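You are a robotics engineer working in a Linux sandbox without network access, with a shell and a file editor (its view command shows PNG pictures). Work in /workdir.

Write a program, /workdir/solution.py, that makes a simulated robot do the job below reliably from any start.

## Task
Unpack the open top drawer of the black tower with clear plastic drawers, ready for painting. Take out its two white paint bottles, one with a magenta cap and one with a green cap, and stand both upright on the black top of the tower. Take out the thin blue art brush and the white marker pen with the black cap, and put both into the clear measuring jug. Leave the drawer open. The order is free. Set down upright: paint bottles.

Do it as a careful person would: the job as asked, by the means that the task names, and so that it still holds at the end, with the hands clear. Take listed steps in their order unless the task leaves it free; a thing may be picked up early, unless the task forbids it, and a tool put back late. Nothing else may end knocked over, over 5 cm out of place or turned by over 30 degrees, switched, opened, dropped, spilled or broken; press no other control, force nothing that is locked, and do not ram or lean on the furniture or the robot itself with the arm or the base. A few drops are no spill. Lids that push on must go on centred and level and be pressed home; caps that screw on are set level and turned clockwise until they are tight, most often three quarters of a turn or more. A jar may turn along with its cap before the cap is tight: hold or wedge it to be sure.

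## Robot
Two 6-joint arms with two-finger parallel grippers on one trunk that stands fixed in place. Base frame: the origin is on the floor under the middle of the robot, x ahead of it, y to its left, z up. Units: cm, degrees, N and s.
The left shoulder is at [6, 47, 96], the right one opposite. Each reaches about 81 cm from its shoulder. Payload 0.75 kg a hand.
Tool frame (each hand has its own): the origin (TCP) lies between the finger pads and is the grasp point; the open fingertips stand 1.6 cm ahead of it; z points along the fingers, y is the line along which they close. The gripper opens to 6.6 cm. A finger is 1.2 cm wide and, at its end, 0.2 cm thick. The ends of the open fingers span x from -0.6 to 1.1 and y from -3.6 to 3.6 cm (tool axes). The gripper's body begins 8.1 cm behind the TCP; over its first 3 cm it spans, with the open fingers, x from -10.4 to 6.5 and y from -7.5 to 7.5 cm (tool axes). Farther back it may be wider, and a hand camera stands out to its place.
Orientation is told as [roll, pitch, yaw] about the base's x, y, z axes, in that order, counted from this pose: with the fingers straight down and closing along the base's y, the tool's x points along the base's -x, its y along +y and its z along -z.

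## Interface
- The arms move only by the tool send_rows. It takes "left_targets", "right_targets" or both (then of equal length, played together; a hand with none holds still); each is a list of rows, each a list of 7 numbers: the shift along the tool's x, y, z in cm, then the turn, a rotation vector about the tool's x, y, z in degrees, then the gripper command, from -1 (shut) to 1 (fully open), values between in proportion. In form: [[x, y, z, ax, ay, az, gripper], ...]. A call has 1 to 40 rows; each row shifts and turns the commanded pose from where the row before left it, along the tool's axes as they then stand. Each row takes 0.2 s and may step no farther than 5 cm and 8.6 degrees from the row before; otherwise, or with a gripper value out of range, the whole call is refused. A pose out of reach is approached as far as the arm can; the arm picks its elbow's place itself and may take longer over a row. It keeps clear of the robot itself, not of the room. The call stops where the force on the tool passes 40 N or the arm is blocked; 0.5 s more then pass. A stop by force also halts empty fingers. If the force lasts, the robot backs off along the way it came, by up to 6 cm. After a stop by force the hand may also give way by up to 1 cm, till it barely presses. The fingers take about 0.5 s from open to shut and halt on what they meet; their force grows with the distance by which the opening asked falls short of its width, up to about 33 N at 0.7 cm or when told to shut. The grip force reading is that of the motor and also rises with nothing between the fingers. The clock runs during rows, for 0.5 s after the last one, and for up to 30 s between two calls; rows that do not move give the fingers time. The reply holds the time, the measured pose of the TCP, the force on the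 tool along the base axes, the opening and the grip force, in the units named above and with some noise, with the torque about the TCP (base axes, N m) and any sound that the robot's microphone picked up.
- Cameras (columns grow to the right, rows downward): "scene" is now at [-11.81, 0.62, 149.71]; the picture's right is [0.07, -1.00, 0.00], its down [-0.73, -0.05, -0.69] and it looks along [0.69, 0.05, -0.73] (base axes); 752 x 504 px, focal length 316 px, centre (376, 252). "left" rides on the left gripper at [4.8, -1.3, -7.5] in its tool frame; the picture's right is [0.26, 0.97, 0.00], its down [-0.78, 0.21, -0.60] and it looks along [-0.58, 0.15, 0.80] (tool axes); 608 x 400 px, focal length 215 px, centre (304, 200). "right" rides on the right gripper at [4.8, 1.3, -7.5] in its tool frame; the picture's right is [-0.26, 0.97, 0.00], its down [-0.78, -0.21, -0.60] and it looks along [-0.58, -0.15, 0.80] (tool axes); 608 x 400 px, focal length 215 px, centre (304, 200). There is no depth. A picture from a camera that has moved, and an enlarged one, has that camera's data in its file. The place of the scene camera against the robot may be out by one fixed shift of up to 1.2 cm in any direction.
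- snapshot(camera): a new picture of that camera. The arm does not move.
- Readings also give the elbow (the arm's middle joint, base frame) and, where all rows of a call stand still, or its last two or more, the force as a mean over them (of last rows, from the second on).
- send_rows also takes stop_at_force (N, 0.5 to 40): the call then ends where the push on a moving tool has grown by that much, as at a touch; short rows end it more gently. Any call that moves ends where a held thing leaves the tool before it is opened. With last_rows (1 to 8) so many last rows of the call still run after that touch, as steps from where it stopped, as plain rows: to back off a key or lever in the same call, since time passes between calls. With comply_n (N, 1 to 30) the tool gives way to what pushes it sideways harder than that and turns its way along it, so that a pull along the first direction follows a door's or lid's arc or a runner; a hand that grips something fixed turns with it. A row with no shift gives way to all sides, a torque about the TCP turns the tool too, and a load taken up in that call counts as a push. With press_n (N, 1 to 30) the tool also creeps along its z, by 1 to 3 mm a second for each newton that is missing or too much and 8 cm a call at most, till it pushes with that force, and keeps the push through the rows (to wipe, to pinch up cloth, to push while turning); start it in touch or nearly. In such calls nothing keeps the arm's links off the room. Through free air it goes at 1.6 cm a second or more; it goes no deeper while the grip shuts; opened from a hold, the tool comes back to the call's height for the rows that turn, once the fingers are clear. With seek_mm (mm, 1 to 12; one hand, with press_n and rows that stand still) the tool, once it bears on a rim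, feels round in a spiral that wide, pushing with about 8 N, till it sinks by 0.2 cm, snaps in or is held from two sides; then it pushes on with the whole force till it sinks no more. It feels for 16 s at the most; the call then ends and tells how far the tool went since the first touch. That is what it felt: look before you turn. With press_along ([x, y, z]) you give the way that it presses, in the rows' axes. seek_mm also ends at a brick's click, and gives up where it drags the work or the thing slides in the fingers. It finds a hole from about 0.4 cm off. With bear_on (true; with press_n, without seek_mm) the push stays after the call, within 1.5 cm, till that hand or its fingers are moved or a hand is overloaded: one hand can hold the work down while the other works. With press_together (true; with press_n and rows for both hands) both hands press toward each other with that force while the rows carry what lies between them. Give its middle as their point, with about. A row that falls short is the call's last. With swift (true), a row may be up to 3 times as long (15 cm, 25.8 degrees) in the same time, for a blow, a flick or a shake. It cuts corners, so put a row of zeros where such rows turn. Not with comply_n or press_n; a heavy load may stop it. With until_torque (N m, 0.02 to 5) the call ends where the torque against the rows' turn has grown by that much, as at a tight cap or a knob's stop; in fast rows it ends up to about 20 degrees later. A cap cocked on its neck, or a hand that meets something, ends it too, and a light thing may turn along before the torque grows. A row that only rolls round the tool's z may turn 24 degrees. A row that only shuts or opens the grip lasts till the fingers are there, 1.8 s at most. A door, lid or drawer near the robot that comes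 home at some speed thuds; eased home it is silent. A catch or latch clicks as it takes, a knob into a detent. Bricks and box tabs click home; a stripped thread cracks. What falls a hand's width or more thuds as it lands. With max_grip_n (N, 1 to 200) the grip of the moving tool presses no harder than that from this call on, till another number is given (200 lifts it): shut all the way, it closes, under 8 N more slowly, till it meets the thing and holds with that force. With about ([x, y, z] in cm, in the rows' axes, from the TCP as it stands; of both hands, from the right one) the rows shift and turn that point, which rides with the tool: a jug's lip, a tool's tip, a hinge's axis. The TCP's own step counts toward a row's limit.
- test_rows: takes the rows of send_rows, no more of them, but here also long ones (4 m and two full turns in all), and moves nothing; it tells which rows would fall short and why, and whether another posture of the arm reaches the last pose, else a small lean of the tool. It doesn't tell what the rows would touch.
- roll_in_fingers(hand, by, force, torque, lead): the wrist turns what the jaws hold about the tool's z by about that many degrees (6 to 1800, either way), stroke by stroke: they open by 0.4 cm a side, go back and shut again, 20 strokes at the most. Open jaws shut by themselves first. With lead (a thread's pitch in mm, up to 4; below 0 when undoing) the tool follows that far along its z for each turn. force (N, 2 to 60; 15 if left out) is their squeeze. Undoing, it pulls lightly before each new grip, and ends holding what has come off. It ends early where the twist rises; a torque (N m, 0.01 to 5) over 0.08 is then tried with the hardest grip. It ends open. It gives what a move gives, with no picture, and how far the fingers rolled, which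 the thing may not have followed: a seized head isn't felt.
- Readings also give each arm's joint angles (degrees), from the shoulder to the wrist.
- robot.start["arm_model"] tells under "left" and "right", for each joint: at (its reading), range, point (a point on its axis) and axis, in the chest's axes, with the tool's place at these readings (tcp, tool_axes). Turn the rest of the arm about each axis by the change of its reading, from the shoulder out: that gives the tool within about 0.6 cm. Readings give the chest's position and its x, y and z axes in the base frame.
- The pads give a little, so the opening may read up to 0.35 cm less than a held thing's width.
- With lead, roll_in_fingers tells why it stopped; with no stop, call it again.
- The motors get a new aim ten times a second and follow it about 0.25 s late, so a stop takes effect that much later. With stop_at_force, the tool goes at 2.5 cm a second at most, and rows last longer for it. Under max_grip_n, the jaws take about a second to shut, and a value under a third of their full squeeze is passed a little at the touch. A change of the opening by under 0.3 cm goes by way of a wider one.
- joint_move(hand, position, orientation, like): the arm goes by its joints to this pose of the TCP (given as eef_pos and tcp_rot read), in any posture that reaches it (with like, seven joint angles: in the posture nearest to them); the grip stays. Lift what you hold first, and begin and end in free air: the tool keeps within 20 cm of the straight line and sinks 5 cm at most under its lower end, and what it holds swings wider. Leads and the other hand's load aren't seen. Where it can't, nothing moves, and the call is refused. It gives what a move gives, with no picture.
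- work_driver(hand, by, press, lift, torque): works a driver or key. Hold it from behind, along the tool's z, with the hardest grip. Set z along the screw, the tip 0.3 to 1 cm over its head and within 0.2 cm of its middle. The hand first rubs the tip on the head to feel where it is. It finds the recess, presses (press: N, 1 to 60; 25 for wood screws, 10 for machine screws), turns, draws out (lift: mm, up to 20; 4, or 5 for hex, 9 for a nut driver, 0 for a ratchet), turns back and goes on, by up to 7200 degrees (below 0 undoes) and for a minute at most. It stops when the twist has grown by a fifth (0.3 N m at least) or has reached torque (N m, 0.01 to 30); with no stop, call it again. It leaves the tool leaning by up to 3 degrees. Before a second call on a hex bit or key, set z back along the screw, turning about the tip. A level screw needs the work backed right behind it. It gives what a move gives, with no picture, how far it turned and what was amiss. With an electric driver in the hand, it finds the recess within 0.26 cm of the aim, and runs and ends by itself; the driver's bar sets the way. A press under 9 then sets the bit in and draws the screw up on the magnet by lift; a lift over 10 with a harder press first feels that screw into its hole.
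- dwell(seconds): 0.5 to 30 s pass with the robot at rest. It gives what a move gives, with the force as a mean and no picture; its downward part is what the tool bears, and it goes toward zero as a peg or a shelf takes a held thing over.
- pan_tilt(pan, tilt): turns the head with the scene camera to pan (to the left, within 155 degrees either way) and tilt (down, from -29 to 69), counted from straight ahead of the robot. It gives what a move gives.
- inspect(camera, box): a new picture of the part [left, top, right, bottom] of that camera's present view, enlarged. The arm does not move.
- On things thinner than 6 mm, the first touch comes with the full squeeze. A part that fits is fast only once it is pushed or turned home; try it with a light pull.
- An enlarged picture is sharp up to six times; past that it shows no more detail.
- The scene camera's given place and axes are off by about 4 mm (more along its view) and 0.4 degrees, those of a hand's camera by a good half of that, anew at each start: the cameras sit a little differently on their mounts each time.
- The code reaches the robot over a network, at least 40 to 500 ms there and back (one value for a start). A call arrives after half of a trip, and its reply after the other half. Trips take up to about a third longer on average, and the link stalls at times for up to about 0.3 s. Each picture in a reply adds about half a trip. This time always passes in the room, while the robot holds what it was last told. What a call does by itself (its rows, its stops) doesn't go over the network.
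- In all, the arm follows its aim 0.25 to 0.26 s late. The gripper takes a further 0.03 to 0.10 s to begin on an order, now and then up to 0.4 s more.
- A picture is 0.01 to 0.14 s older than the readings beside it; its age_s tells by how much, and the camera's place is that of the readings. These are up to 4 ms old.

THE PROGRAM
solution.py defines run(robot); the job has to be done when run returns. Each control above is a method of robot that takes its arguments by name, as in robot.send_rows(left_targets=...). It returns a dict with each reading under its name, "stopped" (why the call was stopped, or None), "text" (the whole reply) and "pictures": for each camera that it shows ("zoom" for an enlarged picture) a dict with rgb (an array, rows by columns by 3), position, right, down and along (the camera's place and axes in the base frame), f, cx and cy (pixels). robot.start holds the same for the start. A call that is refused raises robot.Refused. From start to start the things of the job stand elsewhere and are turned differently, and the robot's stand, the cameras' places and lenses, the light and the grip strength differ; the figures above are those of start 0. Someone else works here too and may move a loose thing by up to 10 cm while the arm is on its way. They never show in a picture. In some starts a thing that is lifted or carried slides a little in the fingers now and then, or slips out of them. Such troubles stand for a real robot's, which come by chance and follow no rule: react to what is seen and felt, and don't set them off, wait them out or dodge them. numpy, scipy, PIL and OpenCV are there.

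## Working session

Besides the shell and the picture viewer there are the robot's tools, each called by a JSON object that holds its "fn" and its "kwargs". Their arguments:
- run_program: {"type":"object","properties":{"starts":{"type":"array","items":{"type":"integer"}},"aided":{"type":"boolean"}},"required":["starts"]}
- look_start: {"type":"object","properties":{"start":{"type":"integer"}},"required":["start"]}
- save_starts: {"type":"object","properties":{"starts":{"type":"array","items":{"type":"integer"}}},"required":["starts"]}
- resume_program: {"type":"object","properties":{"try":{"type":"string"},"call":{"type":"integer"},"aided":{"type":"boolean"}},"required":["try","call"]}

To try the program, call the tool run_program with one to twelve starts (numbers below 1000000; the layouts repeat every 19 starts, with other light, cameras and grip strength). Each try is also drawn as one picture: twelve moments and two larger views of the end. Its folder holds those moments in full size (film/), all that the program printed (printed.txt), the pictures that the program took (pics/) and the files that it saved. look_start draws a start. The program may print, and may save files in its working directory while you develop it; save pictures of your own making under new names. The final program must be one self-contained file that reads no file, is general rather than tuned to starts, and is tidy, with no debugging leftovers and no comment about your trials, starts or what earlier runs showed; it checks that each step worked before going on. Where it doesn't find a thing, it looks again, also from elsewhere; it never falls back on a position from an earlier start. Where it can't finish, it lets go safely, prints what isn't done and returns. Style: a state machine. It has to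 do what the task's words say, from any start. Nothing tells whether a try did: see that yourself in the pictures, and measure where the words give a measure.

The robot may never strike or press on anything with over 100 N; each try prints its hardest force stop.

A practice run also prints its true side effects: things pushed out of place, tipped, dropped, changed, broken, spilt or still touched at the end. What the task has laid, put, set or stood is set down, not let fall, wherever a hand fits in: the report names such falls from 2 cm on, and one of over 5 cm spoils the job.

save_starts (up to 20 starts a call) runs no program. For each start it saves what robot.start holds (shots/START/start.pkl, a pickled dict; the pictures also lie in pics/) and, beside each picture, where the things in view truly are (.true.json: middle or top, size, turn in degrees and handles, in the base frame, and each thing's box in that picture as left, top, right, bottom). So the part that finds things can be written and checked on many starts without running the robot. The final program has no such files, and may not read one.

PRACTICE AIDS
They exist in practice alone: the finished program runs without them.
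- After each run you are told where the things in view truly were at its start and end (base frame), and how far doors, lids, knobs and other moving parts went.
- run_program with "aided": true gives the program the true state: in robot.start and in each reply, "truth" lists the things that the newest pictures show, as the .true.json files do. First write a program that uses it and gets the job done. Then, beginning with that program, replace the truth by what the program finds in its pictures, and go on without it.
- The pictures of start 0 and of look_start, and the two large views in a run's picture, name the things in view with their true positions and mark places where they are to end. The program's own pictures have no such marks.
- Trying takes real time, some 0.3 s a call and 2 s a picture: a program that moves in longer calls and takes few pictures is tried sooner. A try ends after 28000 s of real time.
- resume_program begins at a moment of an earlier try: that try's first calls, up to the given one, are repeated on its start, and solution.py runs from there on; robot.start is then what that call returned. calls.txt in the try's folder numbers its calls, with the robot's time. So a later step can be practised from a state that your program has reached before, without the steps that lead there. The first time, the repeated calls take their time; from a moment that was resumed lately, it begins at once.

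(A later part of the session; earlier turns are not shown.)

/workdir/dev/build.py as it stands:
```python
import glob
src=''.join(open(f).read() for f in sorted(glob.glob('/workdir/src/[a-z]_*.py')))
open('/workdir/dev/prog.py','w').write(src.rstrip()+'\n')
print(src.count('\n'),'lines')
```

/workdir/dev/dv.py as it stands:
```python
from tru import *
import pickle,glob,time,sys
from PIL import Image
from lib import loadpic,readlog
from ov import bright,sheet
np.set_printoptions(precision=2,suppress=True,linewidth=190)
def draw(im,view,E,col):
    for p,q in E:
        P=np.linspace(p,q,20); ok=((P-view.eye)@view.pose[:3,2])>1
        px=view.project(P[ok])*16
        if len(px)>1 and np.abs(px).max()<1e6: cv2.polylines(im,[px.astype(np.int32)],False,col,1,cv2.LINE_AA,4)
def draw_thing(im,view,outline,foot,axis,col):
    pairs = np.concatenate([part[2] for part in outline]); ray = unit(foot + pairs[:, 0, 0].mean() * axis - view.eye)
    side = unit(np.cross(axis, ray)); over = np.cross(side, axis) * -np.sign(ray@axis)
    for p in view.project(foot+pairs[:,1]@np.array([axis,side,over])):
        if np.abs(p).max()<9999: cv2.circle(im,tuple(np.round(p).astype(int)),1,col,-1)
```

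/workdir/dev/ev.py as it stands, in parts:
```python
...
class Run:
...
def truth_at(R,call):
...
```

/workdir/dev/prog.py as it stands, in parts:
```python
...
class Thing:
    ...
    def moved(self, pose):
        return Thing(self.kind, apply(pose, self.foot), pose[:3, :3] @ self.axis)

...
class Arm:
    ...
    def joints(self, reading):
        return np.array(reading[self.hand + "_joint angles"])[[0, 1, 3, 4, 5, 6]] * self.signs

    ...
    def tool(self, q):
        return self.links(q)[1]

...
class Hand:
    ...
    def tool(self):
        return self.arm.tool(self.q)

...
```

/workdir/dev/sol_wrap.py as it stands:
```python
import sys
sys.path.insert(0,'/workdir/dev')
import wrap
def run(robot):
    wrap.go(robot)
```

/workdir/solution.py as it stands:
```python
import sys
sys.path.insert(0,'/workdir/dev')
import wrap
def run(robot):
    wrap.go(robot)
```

```bash
cd /workdir; cat src/c_view.py src/d_find.py
```

```text
# ---------------------------------------------------------------- pictures, and the tower in them

def camera_pose(picture):
    pose = shift(picture["position"])
    u, _, vt = np.linalg.svd(np.transpose([picture["right"], picture["down"], picture["along"]]))
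    pose[:3, :3] = u @ vt
    return pose


class View:
    """A picture and the pose of its camera."""

    def __init__(self, picture, pose):
        self.picture, self.pose = picture, pose
        self.rgb = np.ascontiguousarray(picture["rgb"], np.uint8)
        self.f, self.centre = picture["f"], np.array([picture["cx"], picture["cy"]]) - 0.5
        self.open, self.ends = np.ones(self.rgb.shape[:2], np.uint8), self.find_segments()
        self.log = np.log(cv2.GaussianBlur(self.rgb.astype(np.float32), (0, 0), 0.7) + 12)

    @property
    def eye(self):
        return self.pose[:3, 3]

    def project(self, points):
        pose = self.pose.astype(points.dtype)
        local = (points - pose[:3, 3]) @ pose[:3, :3]
        return local[..., :2] / np.maximum(local[..., 2:], 0.01) * self.f + self.centre.astype(points.dtype)

    def rays(self, pixels):
        """In the camera's own frame."""
        return unit(vec(*np.moveaxis((pixels - self.centre) / self.f, -1, 0), 1))

    def sample(self, image, pixels):
        flat = np.clip(pixels.reshape(-1, 2), -9, 9999).astype(np.float32)
        grid = np.resize(flat, (len(flat) // 1024 + 1, 1024, 2))
        values = cv2.remap(image, grid, None, cv2.INTER_LINEAR, borderValue=0)
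        return values.reshape(-1, *image.shape[2:])[:len(flat)].reshape(pixels.shape[:-1] + image.shape[2:])

    def hide(self, balls):
        """Mark what lies behind the hull of these balls as not seen."""
        ring = polar(1, np.arange(0, 360, 30)) @ self.pose[:3, :3].T
        points = (balls[:, None, :3] + balls[:, None, 3:] * ring).reshape(-1, 3)
        points = points[(points - self.eye) @ self.pose[:3, 2] > 0.2]
        if len(points) > 2:
            cv2.fillConvexPoly(self.open, cv2.convexHull(self.project(points).astype(np.int32)), 0)

    def without(self, hulls):
        other = copy(self)
        other.open = self.open.copy()
        for balls in hulls:
            other.hide(balls)
        return other

    def hide_fingers(self, tool, gap):
        for side in (-1, 1):
            balls = np.vstack([FINGER, [2.1, 1.7, -5.9, 1.2], [1.2, 2.4, -7.4, 1.3]])
            self.hide(moved_balls(tool, (balls + [0, gap / 2, 0, 0]) * [1, side, 1, 1]))

    def hide_arm(self, elbow, tool, gap):
        self.hide_fingers(tool, gap)
        for pose, balls in ((tool, PALM[:10]), (tool, PALM[10:14]), (tool, PALM[14:]), (elbow, FOREARM_BALLS)):
            self.hide(moved_balls(pose, balls))

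    def segments(self):
        """End points of the straight edges in the picture."""
        return self.ends[self.sample(self.open, self.ends.mean(1)) > 0]

    def find_segments(self):
        lab = cv2.cvtColor(cv2.GaussianBlur(self.rgb, (0, 0), 0.7).astype(np.float32) / 255, cv2.COLOR_RGB2Lab)
        finder = cv2.createLineSegmentDetector(cv2.LSD_REFINE_STD, 0.8, 0.6, 1.2)
        found = [finder.detect(np.clip(c, 0, 255).astype(np.uint8))[0] for c in (lab[..., 0] * 3, lab[..., 2] * 5 + 90)]
        ends = np.concatenate([np.zeros((0, 2, 2))] + [x.reshape(-1, 2, 2) for x in found if x is not None])
        return ends[norm(ends[:, 0] - ends[:, 1]) > 14]


def tower_edges(eye, front):
    """The straight edges of the tower that show from eye."""
    h, w, edges = TOP_HALF, DRAWER_HALF, []
    for way in (0, 90, 180, 270):
        out, side = polar(h, way), polar(h, way + 90)
        near = eye @ out > h * h
        for z in [TOP_UNDER] * int(near) + [TOP_Z] * int(near == (eye[2] < TOP_Z)):
            edges.append((out - side + z * UP, out + side + z * UP))
    for z in (RIM_Z, FLOOR_Z - 0.3):
        edges += [((front, -w, z), (front, w, z))] + [((h, y, z), (front, y, z)) for y in (-w, w)]
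    edges += [((front, y, FLOOR_Z), (front, y, RIM_Z)) for y in (-w, w)]
    edges += [((h - 0.3, y, 2), (h - 0.3, y, 65)) for y in (-w, w)]
    edges += [((h - 0.3, -w, z), (h - 0.3, w, z)) for z in (64.9, 43.0, 21.2)]
    return np.array(edges, float)


def fit_edges(view, ends, front, doubt, tries=5):
    """The twist of the camera that best lays the tower's edges on the segments with these ends.

    Returns a score, the twist, and what the picture tells about it (an information matrix).
    """
    edges, rays = tower_edges(view.eye, front), view.rays(ends)
    corners = apply(inv(view.pose), edges)
    a, b = unit(corners[:, 0]), unit(corners[:, 1])
    normal = unit(np.cross(a, b))
    far = norm(np.cross(corners[:, 0], unit(corners[:, 1] - corners[:, 0])))
    gate = 3 * np.sqrt(np.trace(doubt[3:, 3:]) / 3 + np.trace(doubt[:3, :3]) / 3 * (57.3 / far) ** 2) + 0.8
    slack, middle = np.radians(np.minimum(gate, 12)), rays.mean(1)
    i, j = np.nonzero((np.abs(rays @ normal.T).max(1) < slack)
                      & (middle @ np.cross(normal, a).T > -slack / 2) & (middle @ np.cross(b, normal).T > -slack / 2)
                      & (np.abs(unit(np.cross(rays[:, 0], rays[:, 1])) @ normal.T) > np.cos(slack + 0.08)))
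    if not len(i):
        return 0.0, np.zeros(6), np.zeros((6, 6))
    length, member = norm(rays[i, 0] - rays[i, 1]) * view.f / 25, np.eye(len(edges))[j]
    fine = np.hypot(40 / view.f, 57.3 * 0.16 / far[j])

    def misses(x):
        c = apply(inv(twist(x)), corners)
        return np.degrees(np.einsum("kij,kj->ki", rays[i], unit(np.cross(c[:, 0], c[:, 1]))[j]))

    def support(miss, width):
        return np.exp(-(np.abs(miss).max(-1) / width) ** 2 / 2) * length

    start, prior = misses(np.zeros(6)), np.linalg.inv(doubt)
    slope = np.stack([misses(step) - start for step in 0.01 * np.eye(6)], -1) / 0.01
    guesses = RNG.multivariate_normal(np.zeros(6), 1.5 * doubt, 1000 * tries)
    guesses[0] = 0
    near = support(start + (guesses @ slope.reshape(-1, 6).T).reshape(len(guesses), -1, 2), 2.5 * fine)
    merit = np.sqrt(near @ member).sum(1) - 0.25 * ((guesses @ prior) * guesses).sum(1)
    fits = []
    for x in guesses[np.argsort(-merit)[:3 * tries:2]]:
        for width in (3, 2.4, 1.8, 1.4, 1.1, 1, 1):
            miss = misses(x)
            weight = support(miss, width * fine)
            total = weight @ member
            weight = weight / (1 + total[j]) / (width * fine) ** 2
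            info = np.einsum("k,kia,kib->ab", weight, slope, slope)
            x = x - np.linalg.solve(info + prior, np.einsum("k,kia,ki->a", weight, slope, miss) + prior @ x)
        fits.append((np.sqrt(total).sum() - 0.25 * x @ prior @ x, x, info))
    return max(fits, key=lambda fit: fit[0])


def find_tower(picture):
    """A score, and the pose of the robot's base in the tower's frame as this scene picture shows it."""
    camera = camera_pose(picture)
    view = View(picture, camera)
    x, y = np.mgrid[-50:51, -50:51]

    def line(across, at, along, low, high):
        return np.maximum(1 - np.abs(across - at), 0) * ((along >= low) & (along <= high)) / (high - low)

    h, w = TOP_HALF, DRAWER_HALF
    kernels = (line(x, h, y, -h, h) - line(x, -h, y, -h, h), line(y, h, x, -h, h) - line(y, -h, x, -h, h),
               0.5 * line(x, OPEN_FRONT, y, -w, w), 0.5 * sum(line(y, k * w, x, h, OPEN_FRONT) for k in (-1, 1)))
    grid, peaks = vec(*np.mgrid[-120:121, -120:121], TOP_Z - 0.7), []
    for yaw in range(0, 90, 2):
        pose = shift([60, 0, 0]) @ turn(Z, yaw)
        light = view.sample(view.log.mean(2), view.project(apply(pose, grid)))
        light[light < 2.4] = np.nan
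        for quarter in range(4):
            slopes = np.nan_to_num(np.gradient(np.rot90(light, -quarter)))
            maps = [np.clip(s / 0.1, -1, 1) for s in slopes] + [np.minimum(np.abs(s) / 0.03, 1) for s in slopes]
            merit = sum(cv2.filter2D(m, -1, k, borderType=cv2.BORDER_CONSTANT) for m, k in zip(maps, kernels))
            place = grid[np.unravel_index(merit.argmax(), merit.shape)] * [1, 1, 0]
            peaks.append((merit.max(), pose @ turn(Z, 90 * quarter) @ shift(place)))
    ends, fits = view.segments(), []
    for _, tower in sorted(peaks, key=lambda peak: -peak[0])[:10]:
        view.pose = inv(tower) @ camera
        score, x, _ = fit_edges(view, ends, OPEN_FRONT, view_doubt(view, [1.2, 1.2, 0.6, 0.5, 0.5, 2]), 2)
        fits.append((score, view.pose @ twist(x) @ inv(camera)))
    return max(fits, key=lambda fit: fit[0])


def view_doubt(view, spread):
    """The doubt in the camera's twist, when the tower may be shifted and turned by so much."""
    middle = inv(view.pose) @ shift(TOP_Z * UP)
    slope = untwist(middle @ twist(0.01 * np.diag(spread)) @ inv(middle)) / 0.01
    return slope.T @ slope


def calibrate(arm, view, q, mount, front):
    """Learn the arm's errors from a picture of its hand camera."""
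    view.pose = arm.tool(q) @ mount
    slope = np.array([untwist(inv(view.pose) @ arm.links(q, arm.errors + step)[1] @ mount)
                      for step in 0.01 * np.eye(18)]).T / 0.01
    doubt = slope @ arm.doubt @ slope.T
    score, x, info = fit_edges(view, view.segments(), front, doubt)
    gain = arm.doubt @ slope.T @ np.linalg.inv(doubt)
    arm.errors = arm.errors + gain @ x
    arm.doubt = arm.doubt - gain @ (doubt - np.linalg.inv(np.linalg.inv(doubt) + info)) @ gain.T
    view.pose = arm.tool(q) @ mount
    return score, x


def find_front(view, front):
    """How far the drawer stands out, if the view shows it better than the last figure."""
    ends = view.segments()
    fronts = front + np.r_[0, -3:3.1:0.5]
    scores = [fit_edges(view, ends, x, 1e-4 * np.eye(6), 1)[0] for x in fronts]
    return fronts[np.argmax(scores)] if max(scores) > scores[0] + 1 else front


# ---------------------------------------------------------------- the things in the pictures

def light(c):
    return c.mean(-1)


def magenta(c):
    return np.maximum(np.minimum(c[..., 0] - c[..., 1], 1.5 * (c[..., 2] - c[..., 1])), 0)


def green(c):
    return np.maximum(c[..., 1] - c[..., 0] - 1.5 * np.maximum(c[..., 2] - c[..., 1], 0) - 0.1, 0)


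def blue(c):
    return c[..., 2] - 0.6 * c[..., 0] - 0.4 * c[..., 1]


def grey(c):
    return 1 - ramp(np.abs(c[..., 0] - c[..., 2]) + np.abs(c[..., 0] - c[..., 1]) - 0.25, 0.3)


# How well the colours (log RGB) just inside and just outside an outline fit a part of a thing.
def differs(inside, outside):
    return ramp(norm(inside - outside) - 0.03, 0.3)


def is_lighter(inside, outside):
    step = light(inside) - light(outside)
    return np.maximum(ramp(step, 0.3), 0.6 * ramp(-step, 0.15)) * grey(inside)


def is_white(inside, outside):
    return differs(inside, outside) * grey(inside) * (1 - ramp(light(outside) - light(inside) - 0.2, 0.4))


def is_black(inside, outside):
    return ramp(light(outside) - light(inside) - 0.03, 0.45) * grey(inside)


def is_blue(inside, outside):
    step = 0.7 * (light(outside) - light(inside)) + blue(inside) - blue(outside)
    return ramp(step, 0.55) * ramp(blue(inside) - 0.02, 0.15)


def is_not_blue(inside, outside):
    return differs(inside, outside) * (1 - ramp(blue(inside) - 0.1, 0.2))


def lenient(look):
    return lambda inside, outside: 0.2 + 0.8 * look(inside, outside)


def veiled(look):
    return lambda inside, outside: look(inside + 0.8 * (inside - outside), outside)


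def is_tinted(tint):
    return lambda inside, outside: ramp(tint(inside) - tint(outside), 0.6) ** 0.7


# Pairs of points (inside, outside), each as (along the axis, sideways, over the end's edge).
# They come two by two, on the left and on the right of the thing.
def sides(places, radii, step):
    return [[(s, k * max(r - step, 0), 0), (s, k * (r + step), 0)] for s, r in np.broadcast(places, radii) for k in (-1, 1)]


def end(s, way, radius, step, angles=(0,)):
    return [[(s + k * way * step, *polar(way * (radius + k * step), 90 + side * a)[:2]) for k in (-1, 1)]
            for a in angles for side in (-1, 1)]


def lengthwise(*places):
    return [[(inside, 0, 0), (outside, 0, 0)] for inside, outside in places]


def bottle_outline(tint):
    return ((is_tinted(tint), 0.55, sides((13.7, 14.3, 14.9), 1.55, 0.3) + end(15.2, 1, 1.5, 0.25, (15, 50))),
            (lenient(is_white), 0.25, sides((6, 7.4, 8.8, 10.2), 2.6, 0.3)),
            (lenient(differs), 0.2, sides((1, 2.6, 4.2), 2.6, 0.3) + end(0.1, -1, 2.5, 0.3, (15, 45))))


def vessel_outline(foot, rim, height):
    places = np.linspace(1, height - 1.5, 9)
    return ((is_lighter, 0.5, sides(places, np.interp(places, (0, height), (foot, rim)), 0.24)),
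            (is_lighter, 0.4, end(0, -1, foot, 0.2, range(7, 76, 13))),
            (differs, 0.1, end(height, 1, rim, 0.2, range(7, 76, 13))))


BRUSH_PLACES = np.arange(1, 16, 1.45)
OUTLINES = {
    MAGENTA: bottle_outline(magenta),
    GREEN: bottle_outline(green),
    MARKER: ((is_black, 0.5, sides((9.7, 10.6, 11.5, 12.3), 1.0, 0.33) + end(12.9, 1, 0.9, 0.3)),
             (is_white, 0.35, sides((0.6, 1.8, 3, 6.9, 8), 0.9, 0.28) + end(0, -1, 0.85, 0.3)),
             (is_black, 0.15, lengthwise((9.8, 8), (11.8, 2.6), (11, 1), (10.4, 7.2)))),
    BRUSH: ((is_blue, 0.7, sides(BRUSH_PLACES, np.interp(BRUSH_PLACES, (0, 11), (0.17, 0.42)), 0.3)
             + lengthwise((15.6, 17.2), (0.8, -0.8))),
            (is_not_blue, 0.3, sides((17.2, 18.4, 19.9, 20.9), 0.3, 0.3))),
}
JUG_OUTLINE, CUP_OUTLINE = vessel_outline(JUG_FOOT, JUG_RIM, JUG_HEIGHT), vessel_outline(CUP_FOOT, CUP_RIM, CUP_HEIGHT)
HANDLE_OUTLINE = ((is_lighter, 1.0, sides(np.arange(3.6, 12.5, 0.8), 0.8, 0.28)),)


def likeness(outline, view, foot, axis, hidden=0.2):
    """From 0 to 1, how well the view shows a thing with this outline at each of these places."""
    pairs = np.concatenate([part[2] for part in outline])
    ray = unit(foot + pairs[:, 0, 0].mean() * axis - view.eye)
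    side = unit(np.cross(axis, ray))
    over = np.cross(side, axis) * -np.sign((ray * axis).sum(-1, keepdims=True))
    axes = np.stack(np.broadcast_arrays(axis, side, over), 1).astype(np.float32)
    closer = 1 - np.clip(7 * norm(foot + pairs[:, 0, 0].mean() * axis - view.eye).mean() / view.f, 0.4, 1)
    pairs = pairs + closer * (pairs.mean(1, keepdims=True) - pairs) * [0, 1, 1]
    points = foot[:, None].astype(np.float32) + pairs.reshape(-1, 3).astype(np.float32) @ axes
    pixels = view.project(points)
    colours = view.sample(view.log, pixels).reshape(len(foot), -1, 2, 3)
    seen = view.sample(view.open, pixels).reshape(len(foot), -1, 2).all(-1) & (colours[..., 0] > 2.48).all(-1)
    if pairs[..., 1].max() < 1.5:       # a thin thing shows nothing end on
        seen &= np.abs(unit(points[:, ::2] - view.eye.astype(np.float32)) @ axes[:, 0, :, None])[..., 0] < 0.92
    score, first = 1.0, 0
    for look, weight, part in outline:
        some, first = slice(first, first + len(part)), first + len(part)
        fit = np.where(seen[:, some], look(colours[:, some, 0], colours[:, some, 1]), hidden)
        both = np.minimum(fit[:, ::2], fit[:, 1::2])
        score = score * (0.7 * both.mean(1) + 0.3 * fit.mean(1) + 0.01) ** weight
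    return score


def search(outline, views, place_of, seeds, steps, penalty=lambda p: 0, hidden=0.2, either=0.6):
    """The best (score, foot, axis) near the seeds, which place_of turns into feet and axes.

    hidden is the score of what is not in view; either, how far one view alone is enough.
    """
    def score_of(p):
        scores = np.array([likeness(outline, view, *place_of(p), hidden) for view in views])
        return either * scores.max(0) + (1 - either) * scores.mean(0) - penalty(p)

    if not len(seeds):
        return 0.0, None, None
    points, scores = seeds, np.concatenate([score_of(p) for p in np.array_split(seeds, len(seeds) // 4000 + 1)])
    for k in range(7):
        best = np.argsort(-scores)[:max(40 >> k, 5)]
        trials = points[RNG.choice(best, 400)] + RNG.normal(size=(400, len(steps))) * steps * 0.72 ** k
        points, scores = np.vstack([points[best], trials]), np.r_[scores[best], score_of(trials)]
    near = (scores >= scores.max() - 0.015) & (np.abs(points - points[scores.argmax()]) < 3 * steps).all(1)
    foot, axis = place_of(points[near].mean(0)[None])
    return scores.max(), foot[0], np.broadcast_to(axis, (1, 3))[0]


def search_near(outline, views, place_of, steps):
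    """The parameters are mostly within a few steps of zero, but any one of them may be far off."""
    count = 6000
    seeds = 2.5 * RNG.normal(size=(count, len(steps))) * RNG.uniform(0, 1, (count, 1))
    seeds[::2] = 0.3 * seeds[::2] + np.eye(len(steps))[RNG.integers(len(steps), size=count // 2)] * RNG.uniform(-16, 16, (count // 2, 1))
    return search(outline, views, place_of, seeds * steps, steps, lambda p: 0.035 * np.log1p((p / steps) ** 2 / 12).sum(1), 0.45, 0)


def find_upright(outline, views, ground, outside):
    """outside tells how far a place lies beyond where the thing can stand."""
    grid = vec(*np.mgrid[-20:50:0.4, -20:20:0.4]).reshape(-1, 2)
    return search(outline, views, lambda p: (vec(*p.T, ground), UP), grid[outside(grid) < 0], np.array([0.3, 0.3]),
                  lambda p: ramp(outside(p), 2))


def find_lying(kind, views, ground, outside):
    """Seeds are laid along each straight edge in the pictures."""
    height, seeds = ground + kind.rest, [np.zeros((0, 3))]
    for view in views:
        rays = view.rays(view.segments()) @ view.pose[:3, :3].T
        rays = rays[((height - view.eye[2]) * rays[..., 2] > 0).all(1)]
        ends = view.eye[:2] + rays[..., :2] * (height - view.eye[2]) / rays[..., 2:]
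        for a, b in ends[outside(ends.mean(1)) < 0]:
            yaw, side, s = (x.ravel() for x in np.meshgrid(
                np.degrees(np.arctan2(*(b - a)[::-1])) + [0, 180], [-1, 0, 1], np.arange(-0.4, 0.41, 0.08)))
            middle = np.r_[(a + b) / 2, 0] + polar(s * kind.length, yaw) + polar(side * kind.rest, yaw + 90)
            seeds.append(vec(middle[:, 0], middle[:, 1], yaw))
    seeds = np.concatenate(seeds)

    def place_of(p):
        return vec(p[:, 0], p[:, 1], height) - polar(kind.length / 2, p[:, 2]), polar(1, p[:, 2])

    def penalty(p):
        half = polar(kind.length / 2 if ground == FLOOR_Z else 1, p[:, 2])[:, :2]
        return ramp(np.maximum(outside(p[:, :2] + half), outside(p[:, :2] - half)) - 0.5, 2)

    return search(OUTLINES[kind], views, place_of, seeds[penalty(seeds) < 0.5], np.array([0.35, 0.35, 2.5]), penalty)


def find_near(thing, view):
    """The thing, shifted and turned a little; the view tells little about a shift along its ray."""
    axes = frame(np.zeros(3), unit(thing.middle() - view.eye), thing.axis)

    def place_of(p):
        axis = turn(Z, p[:, 3])[:, :3, :3] @ thing.axis
        return thing.middle() + apply(axes, p[:, :3]) - thing.kind.length / 2 * axis, axis

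    return search_near(OUTLINES[thing.kind], [view], place_of, np.array([0.4, 0.25, 0.1, 2.0]))


def find_held(held, tool, views):
    """The held thing, slid and swung between the pads."""
    pinch = held.at(-held.foot @ held.axis)

    def place_of(p):
        pose = tool @ shift(pinch) @ twist(p) @ shift(-pinch)
        return apply(pose, held.foot), pose[:, :3, :3] @ held.axis

    return search_near(OUTLINES[held.kind], views, place_of, np.array([0.3, 0.1, 0.3, 0.8, 3.5, 0.8]))


def find_in_jug(kind, views, jug):
    """A stick that stands or leans in the jug, either end down."""
    def within(p, radius):
        return p * np.minimum(radius / np.maximum(norm(p), 0.1), 1)[:, None]

    def place_of(p):
        low, high = within(p[:, :2], JUG_FOOT - 0.6), within(p[:, 2:4], JUG_RIM - 0.7)
        rise = np.minimum(np.sqrt(kind.length ** 2 - norm(high - low) ** 2), JUG_HEIGHT - JUG_FLOOR)
        low, axis, other_end = vec(*low.T, JUG_FLOOR + 0.3), unit(vec(*(high - low).T, rise)), p[:, 4:] > 0
        return jug + np.where(other_end, low + kind.length * axis, low), np.where(other_end, -axis, axis)

    outline = [(veiled(look), weight, pairs) for look, weight, pairs in OUTLINES[kind]]
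    return search(outline, views, place_of, RNG.uniform(-5, 5, (20000, 5)), np.array([0.6, 0.6, 0.6, 0.6, 0.01]), either=0.2)


def find_jug(views):
    """Score, foot, and the ways in which the handle may point."""
    score, foot, _ = find_upright(JUG_OUTLINE, views, TOP_Z, lambda p: np.abs(p).max(-1) - TOP_HALF + 3)
    ways = np.arange(0, 360, 2)
    fit = np.mean([likeness(HANDLE_OUTLINE, view, foot + polar(JUG_HANDLE, ways), UP) for view in views], 0)
    fit, least, handles = fit.copy(), fit.max() - 0.08, []
    while fit.max() > least and len(handles) < 3:
        handles.append(ways[fit.argmax()])
        fit[np.abs((ways - handles[-1] + 180) % 360 - 180) < 20] = -1
    return score, foot, handles


def find_cups(views, jug):
    cups = []
    while len(cups) < 4:
        def outside(p):
            return np.max([np.abs(p).max(-1) - TOP_HALF + 1] + [7.5 - norm(p - foot[:2]) for foot in cups + [jug]], 0)

        score, foot, _ = find_upright(CUP_OUTLINE, views, TOP_Z, outside)
        if score < 0.5:
            break
        cups.append(foot)
    return cups


def bare_top(views):
    """On a grid of 0.5 cm, the distance from whatever is not seen to be the bare black top."""
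    grid = vec(*np.mgrid[-19:19.1:0.5, -19:19.1:0.5], TOP_Z)
    bare = np.zeros(grid.shape[:2], bool)
    for view in views:
        pixels = view.project(grid)
        shade, seen = light(view.sample(view.log, pixels)), view.sample(view.open, pixels) > 0
        if seen.mean() > 0.2:
            bare |= seen & (shade < np.percentile(shade[seen], 25) + 0.35)
    bare = cv2.morphologyEx(bare.astype(np.uint8), cv2.MORPH_CLOSE, np.ones((5, 5), np.uint8))
    return 0.5 * cv2.distanceTransform(bare, cv2.DIST_L2, 5)
```

```bash
cd /workdir/dev && python3 build.py && cp prog.py ../solution.py && cp -r ../src ../src_v4 && echo ok
```

```text
1520 lines
ok
```

{"fn": "run_program", "kwargs": {"starts": [100,101]}}

```text
start 100: the program ran to its end; ended at 370 s after 133 calls; force stops 0; side effects: none; picture: runs/018_start100/film.png
truly, at the start (base frame, cm): magenta paint bottle middle [37.1, 5.9, 73.9], turned 170.0 degrees; plastic drawer tower top top [66.0, -2.3, 88.0], turned -135.0 degrees; sea green paint bottle middle [40.5, 31.3, 73.9], turned -37.0 degrees; art brush middle [57.1, 18.0, 67.0], turned 148.0 degrees; measuring jug middle [55.4, -0.6, 95.2], turned -135.0 degrees; marker pen middle [34.7, 20.5, 67.5], turned 135.0 degrees; lid middle [40.5, 31.3, 80.8], turned -37.0 degrees; lid middle [37.1, 5.9, 80.8], turned 170.0 degrees
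truly, at the end (base frame, cm): magenta paint bottle middle [65.4, 12.9, 95.4], turned -118.0 degrees; plastic drawer tower top top [66.0, -2.3, 88.0], turned -135.0 degrees; sea green paint bottle middle [45.3, -2.2, 95.4], turned -164.0 degrees; art brush middle [56.0, -1.5, 97.7], turned -81.0 degrees; measuring jug middle [55.4, -0.6, 95.2], turned -135.0 degrees; marker pen middle [58.2, -0.8, 95.2], turned 52.0 degrees; lid middle [65.4, 12.9, 102.2], turned -118.0 degrees; lid middle [45.3, -2.2, 102.2], turned -164.0 degrees; tower's top drawer middle [45.7, 18.0, 72.9], slid to 27.91 (shut 0.0, open 30.4); marker cap middle [56.2, 0.2, 90.6], turned 52.0 degrees
truly, parts that move: tower's top drawer slides from 0 (shut) to 304 (open) mm: 280 at the start, 279 to 280 on the way, 279.1 at the end; tower's second drawer slides from 0 (shut) to 304 (open) mm: 0 at the start, 0 to 0 on the way, 0 at the end
All four things are in their places.

start 101: the program ran to its end; ended at 449 s after 140 calls; force stops 0; side effects: none; picture: runs/018_start101/film.png
truly, at the start (base frame, cm): magenta paint bottle middle [39.5, 5.6, 73.9], turned 175.0 degrees; plastic drawer tower top top [66.0, -2.3, 88.0], turned -135.0 degrees; sea green paint bottle middle [54.8, 29.8, 73.9], turned 98.0 degrees; art brush middle [50.9, 22.6, 67.0], turned -37.0 degrees; measuring jug middle [57.7, 2.2, 95.2], turned -101.0 degrees; marker pen middle [34.7, 20.5, 67.5], turned 135.0 degrees; lid middle [39.5, 5.6, 80.8], turned 175.0 degrees
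truly, at the end (base frame, cm): magenta paint bottle middle [66.3, 15.3, 95.4], turned -137.0 degrees; sea green paint bottle middle [47.0, -2.7, 95.4], turned 14.0 degrees; art brush middle [59.0, 2.2, 97.6], turned 125.0 degrees; measuring jug middle [57.7, 2.2, 95.2], turned -101.0 degrees; marker pen middle [60.3, 3.0, 95.3], turned 52.0 degrees; lid middle [47.0, -2.7, 102.2], turned 14.0 degrees; lid middle [66.3, 15.3, 102.2], turned -137.0 degrees; tower's top drawer middle [45.8, 17.9, 72.9], slid to 27.76 (shut 0.0, open 30.4); marker cap middle [58.3, 2.9, 90.6], turned 52.0 degrees
truly, parts that move: tower's top drawer slides from 0 (shut) to 304 (open) mm: 280 at the start, 277.6 to 280.1 on the way, 277.6 at the end; tower's second drawer slides from 0 (shut) to 304 (open) mm: 0 at the start, 0 to 0 on the way, 0 at the end
take: the magenta paint bottle has left the fingers
survey: stopped in row 1 (left hand): the held thing left the tool; the commanded pose is now the measured one
All four things are in their places.
```

View /workdir/runs/018_start101/film.png

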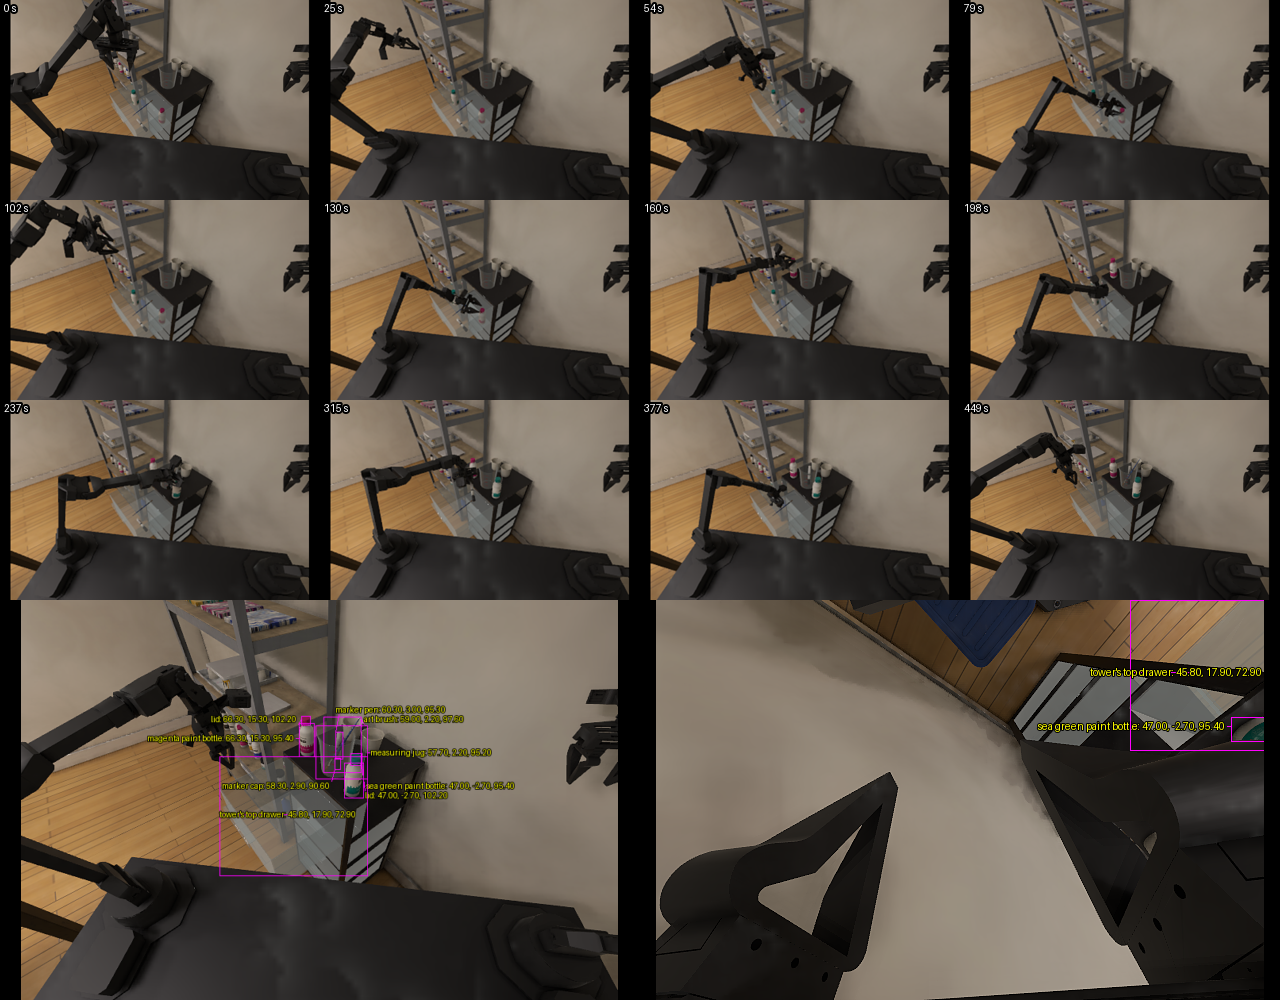

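```bash
cd /workdir/dev; cp sol_wrap.py ../solution.py; cat lg2.py; cat ev.py; grep -n "==\|PRINT\|best_\|touch" ../runs/017_start49/trace.txt | sed -n 1,200p | awk 'NR>40'
```

```text
from ev import *
np.set_printoptions(precision=2,suppress=True,linewidth=200)
R=Run(sys.argv[1]); a,b=int(sys.argv[2]),int(sys.argv[3]); h='right' if R.start%19==1 else 'left'
st=[e for e in R.ev if e[1]=='state' and e[0]>=a][0]; arm=Arm(h,st[10]); arm.errors=st[9]
for n,name,k,r in R.log:
    if a<=n<=b and name=='send_rows':
        rows=np.array(k[h+'_targets']); q=arm.joints(r); t=arm.tool(q); g=r[h+'_grip_width']
        tips=apply(t,np.array([[x,y*(g/2+.2),1.6] for x in(-.2,.5) for y in (-1,1)]))
        d=[x['now'] for x in r.get('truth') or [] if x['name']=="tower's top drawer"]
        print(n,'t%.0f'%r['time_s'],len(rows),'P' if 'press_n' in k else ' ','g%.2f'%rows[-1,6],'tcp',t[:3,3],'z',t[:3,2],'y',t[:3,1],'tip',tips[tips[:,2].argmin()],'q',q.round(1),'F',(st[10][:3,:3]@np.array(r[h+'_force'])).round(0),'w',g,d,(r['stopped'] or '')[:20])
from dv import *
import os
NAMES={k.name:k for k in KINDS}
class Run:
    def __init__(s,run):
        if not os.path.isdir(f'/workdir/runs/{run}'): run=os.path.basename(glob.glob(f'/workdir/runs/{run}*')[0])
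        s.run=run; s.start=int(run.split('start')[1].split('_')[0]); s.ev=[]; f=open(f'/workdir/runs/{run}/events.pkl','rb')
        while True:
            try: s.ev.append(pickle.load(f))
            except EOFError: break
        s.log=readlog(run); s.B=base_of(s.start); s.vs={e[2]:e for e in s.ev if e[1]=='view'}; s.cache={}
        s.pic=dict(zip([l[0] for l in s.log if l[1] in('inspect','snapshot')],sorted([f for f in glob.glob(f'/workdir/runs/{run}/pics/*.png') if '/000_' not in f],key=lambda f:int(os.path.basename(f).split('_')[0]))))
    def view(s,n):
        if n not in s.cache:
            _,_,_,pose,op,call=s.vs[n][:6]; f=s.pic[call]
            v=View(loadpic(f),pose); v.open=np.unpackbits(op)[:v.open.size].reshape(v.open.shape); v.call=call; s.cache[n]=v
        return s.cache[n]
    def raw(s,call):
        "latest truth entries up to call, in the tower frame"
        out={}
        for n,_,_,r in s.log:
            if n>call: break
            for t in r.get('truth') or []: out[t['name']]=(n,t)
        return out
    def truth(s,call): return from_truth([t for n,t in s.raw(call).values()],s.B)
def show(run,ids,out='/workdir/v/a.png',cols=2,least=.5,scale=1,marks=True):
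    R=Run(run); ims=[]
    for n in ids:
        v=R.view(n); im=bright(v.rgb,.8)
        if marks: im[v.open==0]=im[v.open==0]*.7+np.array([0,0,40])
        for e in R.ev:
            if marks and e[1]=='find' and n in e[4] and e[5][0]>least and e[5][1] is not None:
                if e[3] in('jug','cup'): draw_thing(im,v,JUG_OUTLINE if e[3]=='jug' else CUP_OUTLINE,e[5][1],UP,(255,0,0))
                else: draw_thing(im,v,OUTLINES[NAMES[e[3]]],e[5][1],e[5][2],(0,255,255) if e[2]=='find_lying' else (255,255,0))
        cv2.putText(im,f'{n} c{v.call}',(4,16),0,.5,(255,255,255)); ims.append(cv2.resize(im,None,fx=scale,fy=scale,interpolation=cv2.INTER_AREA if scale<1 else cv2.INTER_CUBIC))
    sheet(ims,cols,out)
def truth_at(R,call):
    "things (any pose), jug, cups as last seen up to this call"
    T={};jug=None;cups=[]
    for n,_,_,r in R.log:
        if n>call: break
        L=r.get('truth') or []; C={}
        for t in L:
            if 'centre' in t: C.setdefault(t['name'],[]).append((apply(R.B,np.array(t['centre'],float)),t))
        for name,l in C.items():
            c,t=l[0]; d=R.B[:3,:3]@polar(1,t.get('yaw',0))
            if 'paint bottle' in name:
                k=MAGENTA if 'magenta' in name else GREEN; lids=[x for x,_ in C.get('lid',[]) if abs(norm(x-c)-6.9)<.4]
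                a=UP if t['tilt']<2 or not lids else unit(lids[0]-c); T[k]=Thing(k,c-7.4*a,a); T[k].sure=t['tilt']<2 or bool(lids); T[k].n=n
            elif name=='marker pen':
                cap=C.get('marker cap'); a=unit(cap[0][0]-c) if cap else np.cross(UP,d); T[MARKER]=Thing(MARKER,c-5.95*a,a); T[MARKER].sure=bool(cap) or abs(t['tilt']-90)<3; T[MARKER].n=n
            elif 'brush' in name: 
                lo,hi=t['foot_top_z']; el=0 if hi-lo<1.3 else np.arcsin(min((hi-lo-.15)/22.5,1)); a=d*np.cos(el)+UP*np.sin(el)
                T[BRUSH]=Thing(BRUSH,c-11.25*a,a); T[BRUSH].sure=el==0; T[BRUSH].n=n; T[BRUSH].other=Thing(BRUSH,c-11.25*a*[1,1,-1],a*[1,1,-1])
            elif 'jug' in name: jug=(np.r_[(c-1.5*d)[:2],88.],np.degrees(np.arctan2(d[1],d[0]))%360)
            elif 'cup' in name and len(l)>=len(cups): cups=[np.r_[x[:2],88.] for x,_ in l]
    return T,jug,cups
def runs(*pats): return [Run(p.split('/')[-2]) for pat in pats for p in sorted(glob.glob(f'/workdir/runs/{pat}*/events.pkl'))]
if __name__=='__main__':
    show(sys.argv[1],[int(x) for x in sys.argv[2].split(',')],marks='raw' not in sys.argv,cols=3 if '3' in sys.argv[3:] else 2)
132:[89]    best_put [ 0.14  0.36 15.8  -0.34 -0.19  2.78] cost 13.7
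134:[90] == check_load marker pen
141:[92] == carry marker pen
142:[92]    best_put [ 0.2   0.35 15.5  -0.3  -0.17  2.79] cost 14.0
144:[93] == check_load marker pen
151:[95] == set_down marker pen
153:[100] == survey marker pen
169:[104] == approach art brush
170:[104]    best_grasp [ 0.   15.5  86.    0.92  0.72  3.29 -0.3 ] cost 19.9
171:[104]    best_detour [ 1.    2.51 54.27  0.24 -0.33  3.09 -0.82] cost 11.0
173:[106] == take_aim art brush
178:[107] == take art brush
179:[113]    touch True from 69.38 to 68.39 tips 66.54
180:[117]    touch True from 68.29 to 68.11 tips 66.54
182:[119] PRINT take: the fingers have missed the art brush
183:[119] == recover art brush
185:[119] == survey art brush
201:[123] == approach art brush
202:[123]    best_grasp [ 0.   15.5  94.    0.8   0.95  2.09 -0.32] cost 29.5
203:[123]    best_detour [ 1.    3.44 54.72  0.5  -0.46  2.27 -1.  ] cost 18.0
205:[125] == take_aim art brush
210:[126] == take art brush
211:[132]    touch True from 69.66 to 68.80 tips 66.84
212:[137]    touch True from 68.66 to 68.40 tips 66.78
214:[140] PRINT take: the fingers have missed the art brush
215:[140] == recover art brush
217:[140] == survey art brush
233:[144] == approach art brush
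234:[144]    best_grasp [ 0.   15.5  62.    1.    1.    2.63  0.42] cost 43.1
235:[144]    best_detour [ 1.    3.78 57.45  0.1  -0.61  1.85 -1.  ] cost 19.4
237:[146] == take_aim art brush
242:[147] == approach art brush
243:[147]    best_grasp [ 0.   15.5  62.    1.    1.    1.58  0.42] cost 46.8
244:[147]    best_detour [ 1.    4.22 57.24  0.25 -0.66  2.66 -1.  ] cost 21.1
246:[149] == take_aim art brush
251:[150] == take art brush
252:[157]    touch True from 69.98 to 69.28 tips 67.04
253:[162]    touch True from 68.96 to 68.74 tips 67.03
255:[163] PRINT take: out of reach
256:[163] == recover art brush
258:[163] == survey art brush
274:[167] == approach art brush
275:[167]    best_grasp [ 0.   15.5  62.    0.96  1.    2.6   0.43] cost 44.5
276:[167]    best_detour [ 1.    4.56 58.75  0.25 -0.71  2.53 -0.99] cost 19.9
278:[169] == take_aim art brush
283:[170] == take art brush
284:[176]    touch True from 70.07 to 69.25 tips 66.98
285:[181]    touch True from 69.16 to 68.75 tips 67.01
286:[185]    touch True from 68.58 to 68.64 tips 67.02
288:[188] PRINT take: the fingers have missed the art brush
289:[188] == recover art brush
291:[188] == survey art brush
307:[192] == approach art brush
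308:[192]    best_grasp [ 0.   15.5  62.    0.6   1.    3.27  0.69] cost 332.4
309:[192]    best_detour [ 0.    8.14 50.45  0.22 -0.47  1.55  0.05] cost inf
311:[192] PRINT approach: no grasp with room for the hand
312:[192] == recover art brush
314:[192] == survey art brush
330:[195] == approach art brush
331:[195]    best_grasp [ 0.   15.5  54.    0.87  1.    2.84  0.75] cost 66.1
332:[195]    best_detour [ 0.    4.65 60.09  0.41 -0.69  2.44  0.12] cost inf
334:[195] PRINT approach: no grasp with room for the hand
335:[195] == recover art brush
337:[195] == survey art brush
353:[198] PRINT Not done: art brush
```

```bash
cd /workdir/dev; python3 lg2.py 017_start49 106 140; cat > br.py <<'E'
from ev import *
np.set_printoptions(precision=2,suppress=True,linewidth=200)
R=Run(sys.argv[1]); a,b=int(sys.argv[2]),int(sys.argv[3]); h='right' if R.start%19==1 else 'left'
st=[e for e in R.ev if e[1]=='state' and e[0]>=a][0]; arm=Arm(h,st[10]); arm.errors=st[9]
print('believed',st[4].get('art brush'))
for n,name,k,r in R.log:
    if a<=n<=b:
        T=truth_at(R,n)[0].get(BRUSH); t=arm.tool(arm.joints(r)); L=T.moved(inv(t))
        s=-L.foot@L.axis
        print(n,name,'seen',T.n,'foot',T.foot,'axis',T.axis,'| tool: s %.1f'%s,L.at(s),L.axis,'w',r[h+'_grip_width'])
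E
python3 br.py 017_start49 106 140
```

```text
106 t297 23   g0.58 tcp [ 21.64 -10.86  73.25] z [-0.24 -0.54 -0.81] y [-0.97  0.2   0.15] tip [ 23.99 -12.12  71.43] q [-35.8  55.8  72.4  47.4  43.2  78.9] F [17.  2.  7.] w 5.19 [28.0] 
108 t299 6   g0.58 tcp [ 21.18 -12.43  71.01] z [-0.26 -0.55 -0.8 ] y [-0.96  0.22  0.16] tip [ 23.47 -13.76  69.18] q [-34.2  59.6  69.9  50.   40.5  78.3] F [17.  4.  8.] w 5.19 [28.0] 
109 t301 6   g0.58 tcp [ 20.87 -13.61  69.53] z [-0.25 -0.54 -0.8 ] y [-0.96  0.21  0.16] tip [ 23.17 -14.91  67.68] q [-32.9  62.6  66.6  49.1  39.9  79.6] F [19.  4.  8.] w 5.19 [28.0] 
110 t302 2   g0.58 tcp [ 20.87 -13.64  69.35] z [-0.25 -0.54 -0.8 ] y [-0.96  0.21  0.16] tip [ 23.17 -14.93  67.5 ] q [-32.9  62.9  66.4  49.3  39.9  79.2] F [14.  3.  8.] w 5.19 [28.0] 
111 t304 6 P g0.58 tcp [ 20.76 -13.63  68.49] z [-0.26 -0.55 -0.8 ] y [-0.96  0.21  0.16] tip [ 23.08 -14.95  66.64] q [-33.   64.3  65.5  50.3  39.6  78.4] F [18.  6. 14.] w 5.23 [27.96] 
112 t306 6 P g0.58 tcp [ 20.7  -13.64  68.55] z [-0.26 -0.55 -0.8 ] y [-0.96  0.21  0.16] tip [ 23.02 -14.96  66.69] q [-33.   64.3  65.4  50.3  39.6  78.4] F [12.  4. 11.] w 5.23 [27.96] 
113 t306 2   g0.58 tcp [ 20.7  -13.64  68.55] z [-0.26 -0.55 -0.8 ] y [-0.96  0.22  0.16] tip [ 22.99 -14.96  66.7 ] q [-33.   64.3  65.4  50.3  39.6  78.5] F [-8.  0.  1.] w 5.18 [27.95] 
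114 t308 2   g-0.48 tcp [ 20.83 -13.67  68.44] z [-0.25 -0.54 -0.8 ] y [-0.96  0.21  0.16] tip [ 21.45 -14.6   66.88] q [-32.9  64.3  65.5  49.9  39.6  78.7] F [-7. -1. -0.] w 1.7 [27.92] 
115 t309 2   g-0.48 tcp [ 20.93 -13.65  68.23] z [-0.25 -0.54 -0.8 ] y [-0.96  0.21  0.16] tip [ 21.55 -14.58  66.67] q [-32.9  64.5  65.5  49.9  39.6  78.7] F [17.  3. 10.] w 1.7 [27.92] 
116 t310 6 P g-0.48 tcp [ 20.78 -13.7   68.22] z [-0.26 -0.55 -0.8 ] y [-0.96  0.22  0.16] tip [ 21.4  -14.63  66.66] q [-32.9  64.7  65.2  50.2  39.5  78.6] F [14.  5. 10.] w 1.69 [27.91] 
117 t311 2   g-0.48 tcp [ 20.73 -13.69  68.26] z [-0.26 -0.55 -0.8 ] y [-0.96  0.22  0.16] tip [ 21.34 -14.63  66.7 ] q [-32.9  64.7  65.1  50.1  39.5  78.9] F [-3. -1.  1.] w 1.68 [27.91] 
118 t313 2   g-1.00 tcp [ 20.77 -13.68  68.31] z [-0.26 -0.54 -0.8 ] y [-0.96  0.22  0.16] tip [ 20.57 -14.43  66.88] q [-32.8  64.4  65.6  50.1  39.   78.8] F [ 2. -0.  2.] w 0.0 [27.84] 
119 t316 15   g-1.00 tcp [ 22.15 -11.14  73.71] z [-0.25 -0.54 -0.8 ] y [-0.96  0.22  0.16] tip [ 21.95 -11.89  72.29] q [-35.3  54.   75.4  49.1  41.2  78.2] F [-18.  -5. -13.] w 0.0 [27.85] 
120 t324 24   g-1.00 tcp [ 44.81  -5.9  106.32] z [-0.24  0.2  -0.95] y [-0.25 -0.96 -0.14] tip [ 44.84  -5.87 104.64] q [-12.4  -5.   96.8 -18.4  84.4  52.1] F [-12.  -7.   3.] w 0.0 [27.85] 
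121 t325 2   g1.00 tcp [ 44.93  -5.92 106.3 ] z [-0.24  0.2  -0.95] y [-0.25 -0.96 -0.14] tip [ 44.14  -9.05 104.14] q [-12.1  -5.1  97.  -18.7  84.5  52.4] F [-11.  -7.   3.] w 6.61 [27.85] 
124 t353 2   g0.42 tcp [ 45.08  -5.79 106.5 ] z [-0.24  0.2  -0.95] y [-0.25 -0.96 -0.14] tip [ 44.52  -8.   104.48] q [-12.1  -5.6  97.2 -18.8  84.6  52.4] F [-5. -3.  1.] w 4.68 [27.85] 
125 t360 24   g0.42 tcp [ 20.57 -12.05  73.1 ] z [-0.33 -0.5  -0.8 ] y [-0.94  0.27  0.21] tip [ 22.45 -13.39  71.17] q [-33.5  55.6  73.5  48.7  35.7  81. ] F [16.  4.  8.] w 4.68 [27.85] 
127 t363 7   g0.42 tcp [ 19.77 -12.66  70.61] z [-0.34 -0.5  -0.8 ] y [-0.93  0.28  0.22] tip [ 21.62 -14.    68.65] q [-32.8  60.1  69.7  49.5  33.9  80.4] F [17.  5.  9.] w 4.68 [27.85] 
128 t365 7   g0.42 tcp [ 18.66 -13.49  69.58] z [-0.35 -0.5  -0.8 ] y [-0.93  0.28  0.23] tip [ 20.48 -14.84  67.6 ] q [-32.1  63.6  64.5  47.7  34.1  83.2] F [20.  4.  8.] w 4.68 [27.85] 
129 t366 2   g0.42 tcp [ 18.47 -13.55  69.41] z [-0.35 -0.5  -0.79] y [-0.93  0.28  0.23] tip [ 20.3  -14.89  67.43] q [-32.1  64.2  63.6  47.5  34.3  83.4] F [19.  4.  8.] w 4.68 [27.85] 
130 t367 6 P g0.42 tcp [ 18.37 -13.6   68.69] z [-0.35 -0.5  -0.79] y [-0.93  0.29  0.23] tip [ 20.19 -14.97  66.72] q [-32.1  65.4  62.8  48.5  33.9  82.6] F [12.  3. 11.] w 4.68 [27.75] 
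131 t369 6 P g0.42 tcp [ 18.31 -13.62  68.74] z [-0.35 -0.5  -0.79] y [-0.93  0.29  0.24] tip [ 20.13 -14.98  66.77] q [-32.1  65.4  62.7  48.5  33.9  82.5] F [15.  3. 11.] w 4.68 [27.75] 
132 t370 2   g0.42 tcp [ 18.32 -13.59  68.72] z [-0.35 -0.5  -0.79] y [-0.93  0.29  0.23] tip [ 20.15 -14.97  66.75] q [-32.1  65.4  62.7  48.3  33.9  83.1] F [-3. -1.  2.] w 4.7 [27.74] 
133 t371 2   g-0.48 tcp [ 18.5  -13.69  68.59] z [-0.35 -0.49 -0.8 ] y [-0.93  0.28  0.23] tip [ 18.93 -14.61  66.96] q [-31.9  65.4  62.8  47.6  33.9  83.3] F [-9. -2. -1.] w 1.68 [27.72] 
134 t372 2   g-0.48 tcp [ 18.53 -13.72  68.43] z [-0.35 -0.5  -0.8 ] y [-0.93  0.28  0.23] tip [ 18.96 -14.64  66.8 ] q [-31.9  65.6  62.8  48.1  33.8  82.8] F [12.  2.  8.] w 1.68 [27.72] 
135 t374 6 P g-0.48 tcp [ 18.44 -13.71  68.31] z [-0.35 -0.5  -0.79] y [-0.93  0.28  0.23] tip [ 18.86 -14.64  66.69] q [-32.   65.9  62.6  48.9  33.7  82. ] F [7. 2. 8.] w 1.68 [27.68] 
136 t376 6 P g-0.48 tcp [ 18.33 -13.72  68.33] z [-0.36 -0.5  -0.79] y [-0.93  0.29  0.24] tip [ 18.74 -14.65  66.71] q [-32.   66.   62.4  49.   33.6  82. ] F [4. 1. 7.] w 1.67 [27.59] 
137 t377 2   g-0.48 tcp [ 18.34 -13.7   68.32] z [-0.36 -0.5  -0.79] y [-0.93  0.29  0.23] tip [ 18.74 -14.64  66.7 ] q [-32.   66.   62.4  48.9  33.6  82.4] F [-8. -1.  2.] w 1.65 [27.59] 
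138 t378 2   g-1.00 tcp [ 18.3  -13.79  68.5 ] z [-0.36 -0.5  -0.79] y [-0.93  0.29  0.24] tip [ 17.94 -14.48  67.08] q [-31.9  65.8  62.4  48.6  33.6  82.5] F [-2. -1.  4.] w 0.0 [27.49] 
139 t382 16   g-1.00 tcp [ 20.46 -11.4   73.27] z [-0.34 -0.49 -0.8 ] y [-0.93  0.29  0.22] tip [ 20.13 -12.07  71.83] q [-33.8  54.8  74.7  48.4  34.3  81. ] F [-19.  -5. -12.] w 0.0 [27.49] 
140 t383 2   g-1.00 tcp [ 19.87 -11.32  74.39] z [-0.35 -0.5  -0.79] y [-0.93  0.29  0.23] tip [ 19.51 -12.01  72.96] q [-34.2  54.2  73.8  48.5  35.3  81.1] F [ 2. -1. -8.] w 0.0 [27.49] 
believed (array([ 21.37, -16.29,  66.95]), array([-0.42,  0.91,  0.  ]))
106 send_rows seen 106 foot [ 21.62 -16.71  67.  ] axis [-0.41  0.91  0.  ] | tool: s 5.3 [-2.61  0.99  6.09] [-0.71  0.58 -0.4 ] w 5.19Traceback (most recent call last):
  File "/workdir/dev/br.py", line 8, in <module>
    T=truth_at(R,n)[0].get(BRUSH); t=arm.tool(arm.joints(r)); L=T.moved(inv(t))
                                              ~~~~~~~~~~^^^
  File "/workdir/dev/prog.py", line 170, in joints
    return np.array(reading[self.hand + "_joint angles"])[[0, 1, 3, 4, 5, 6]] * self.signs
                    ~~~~~~~^^^^^^^^^^^^^^^^^^^^^^^^^^^^^
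KeyError: 'left_joint angles'
```

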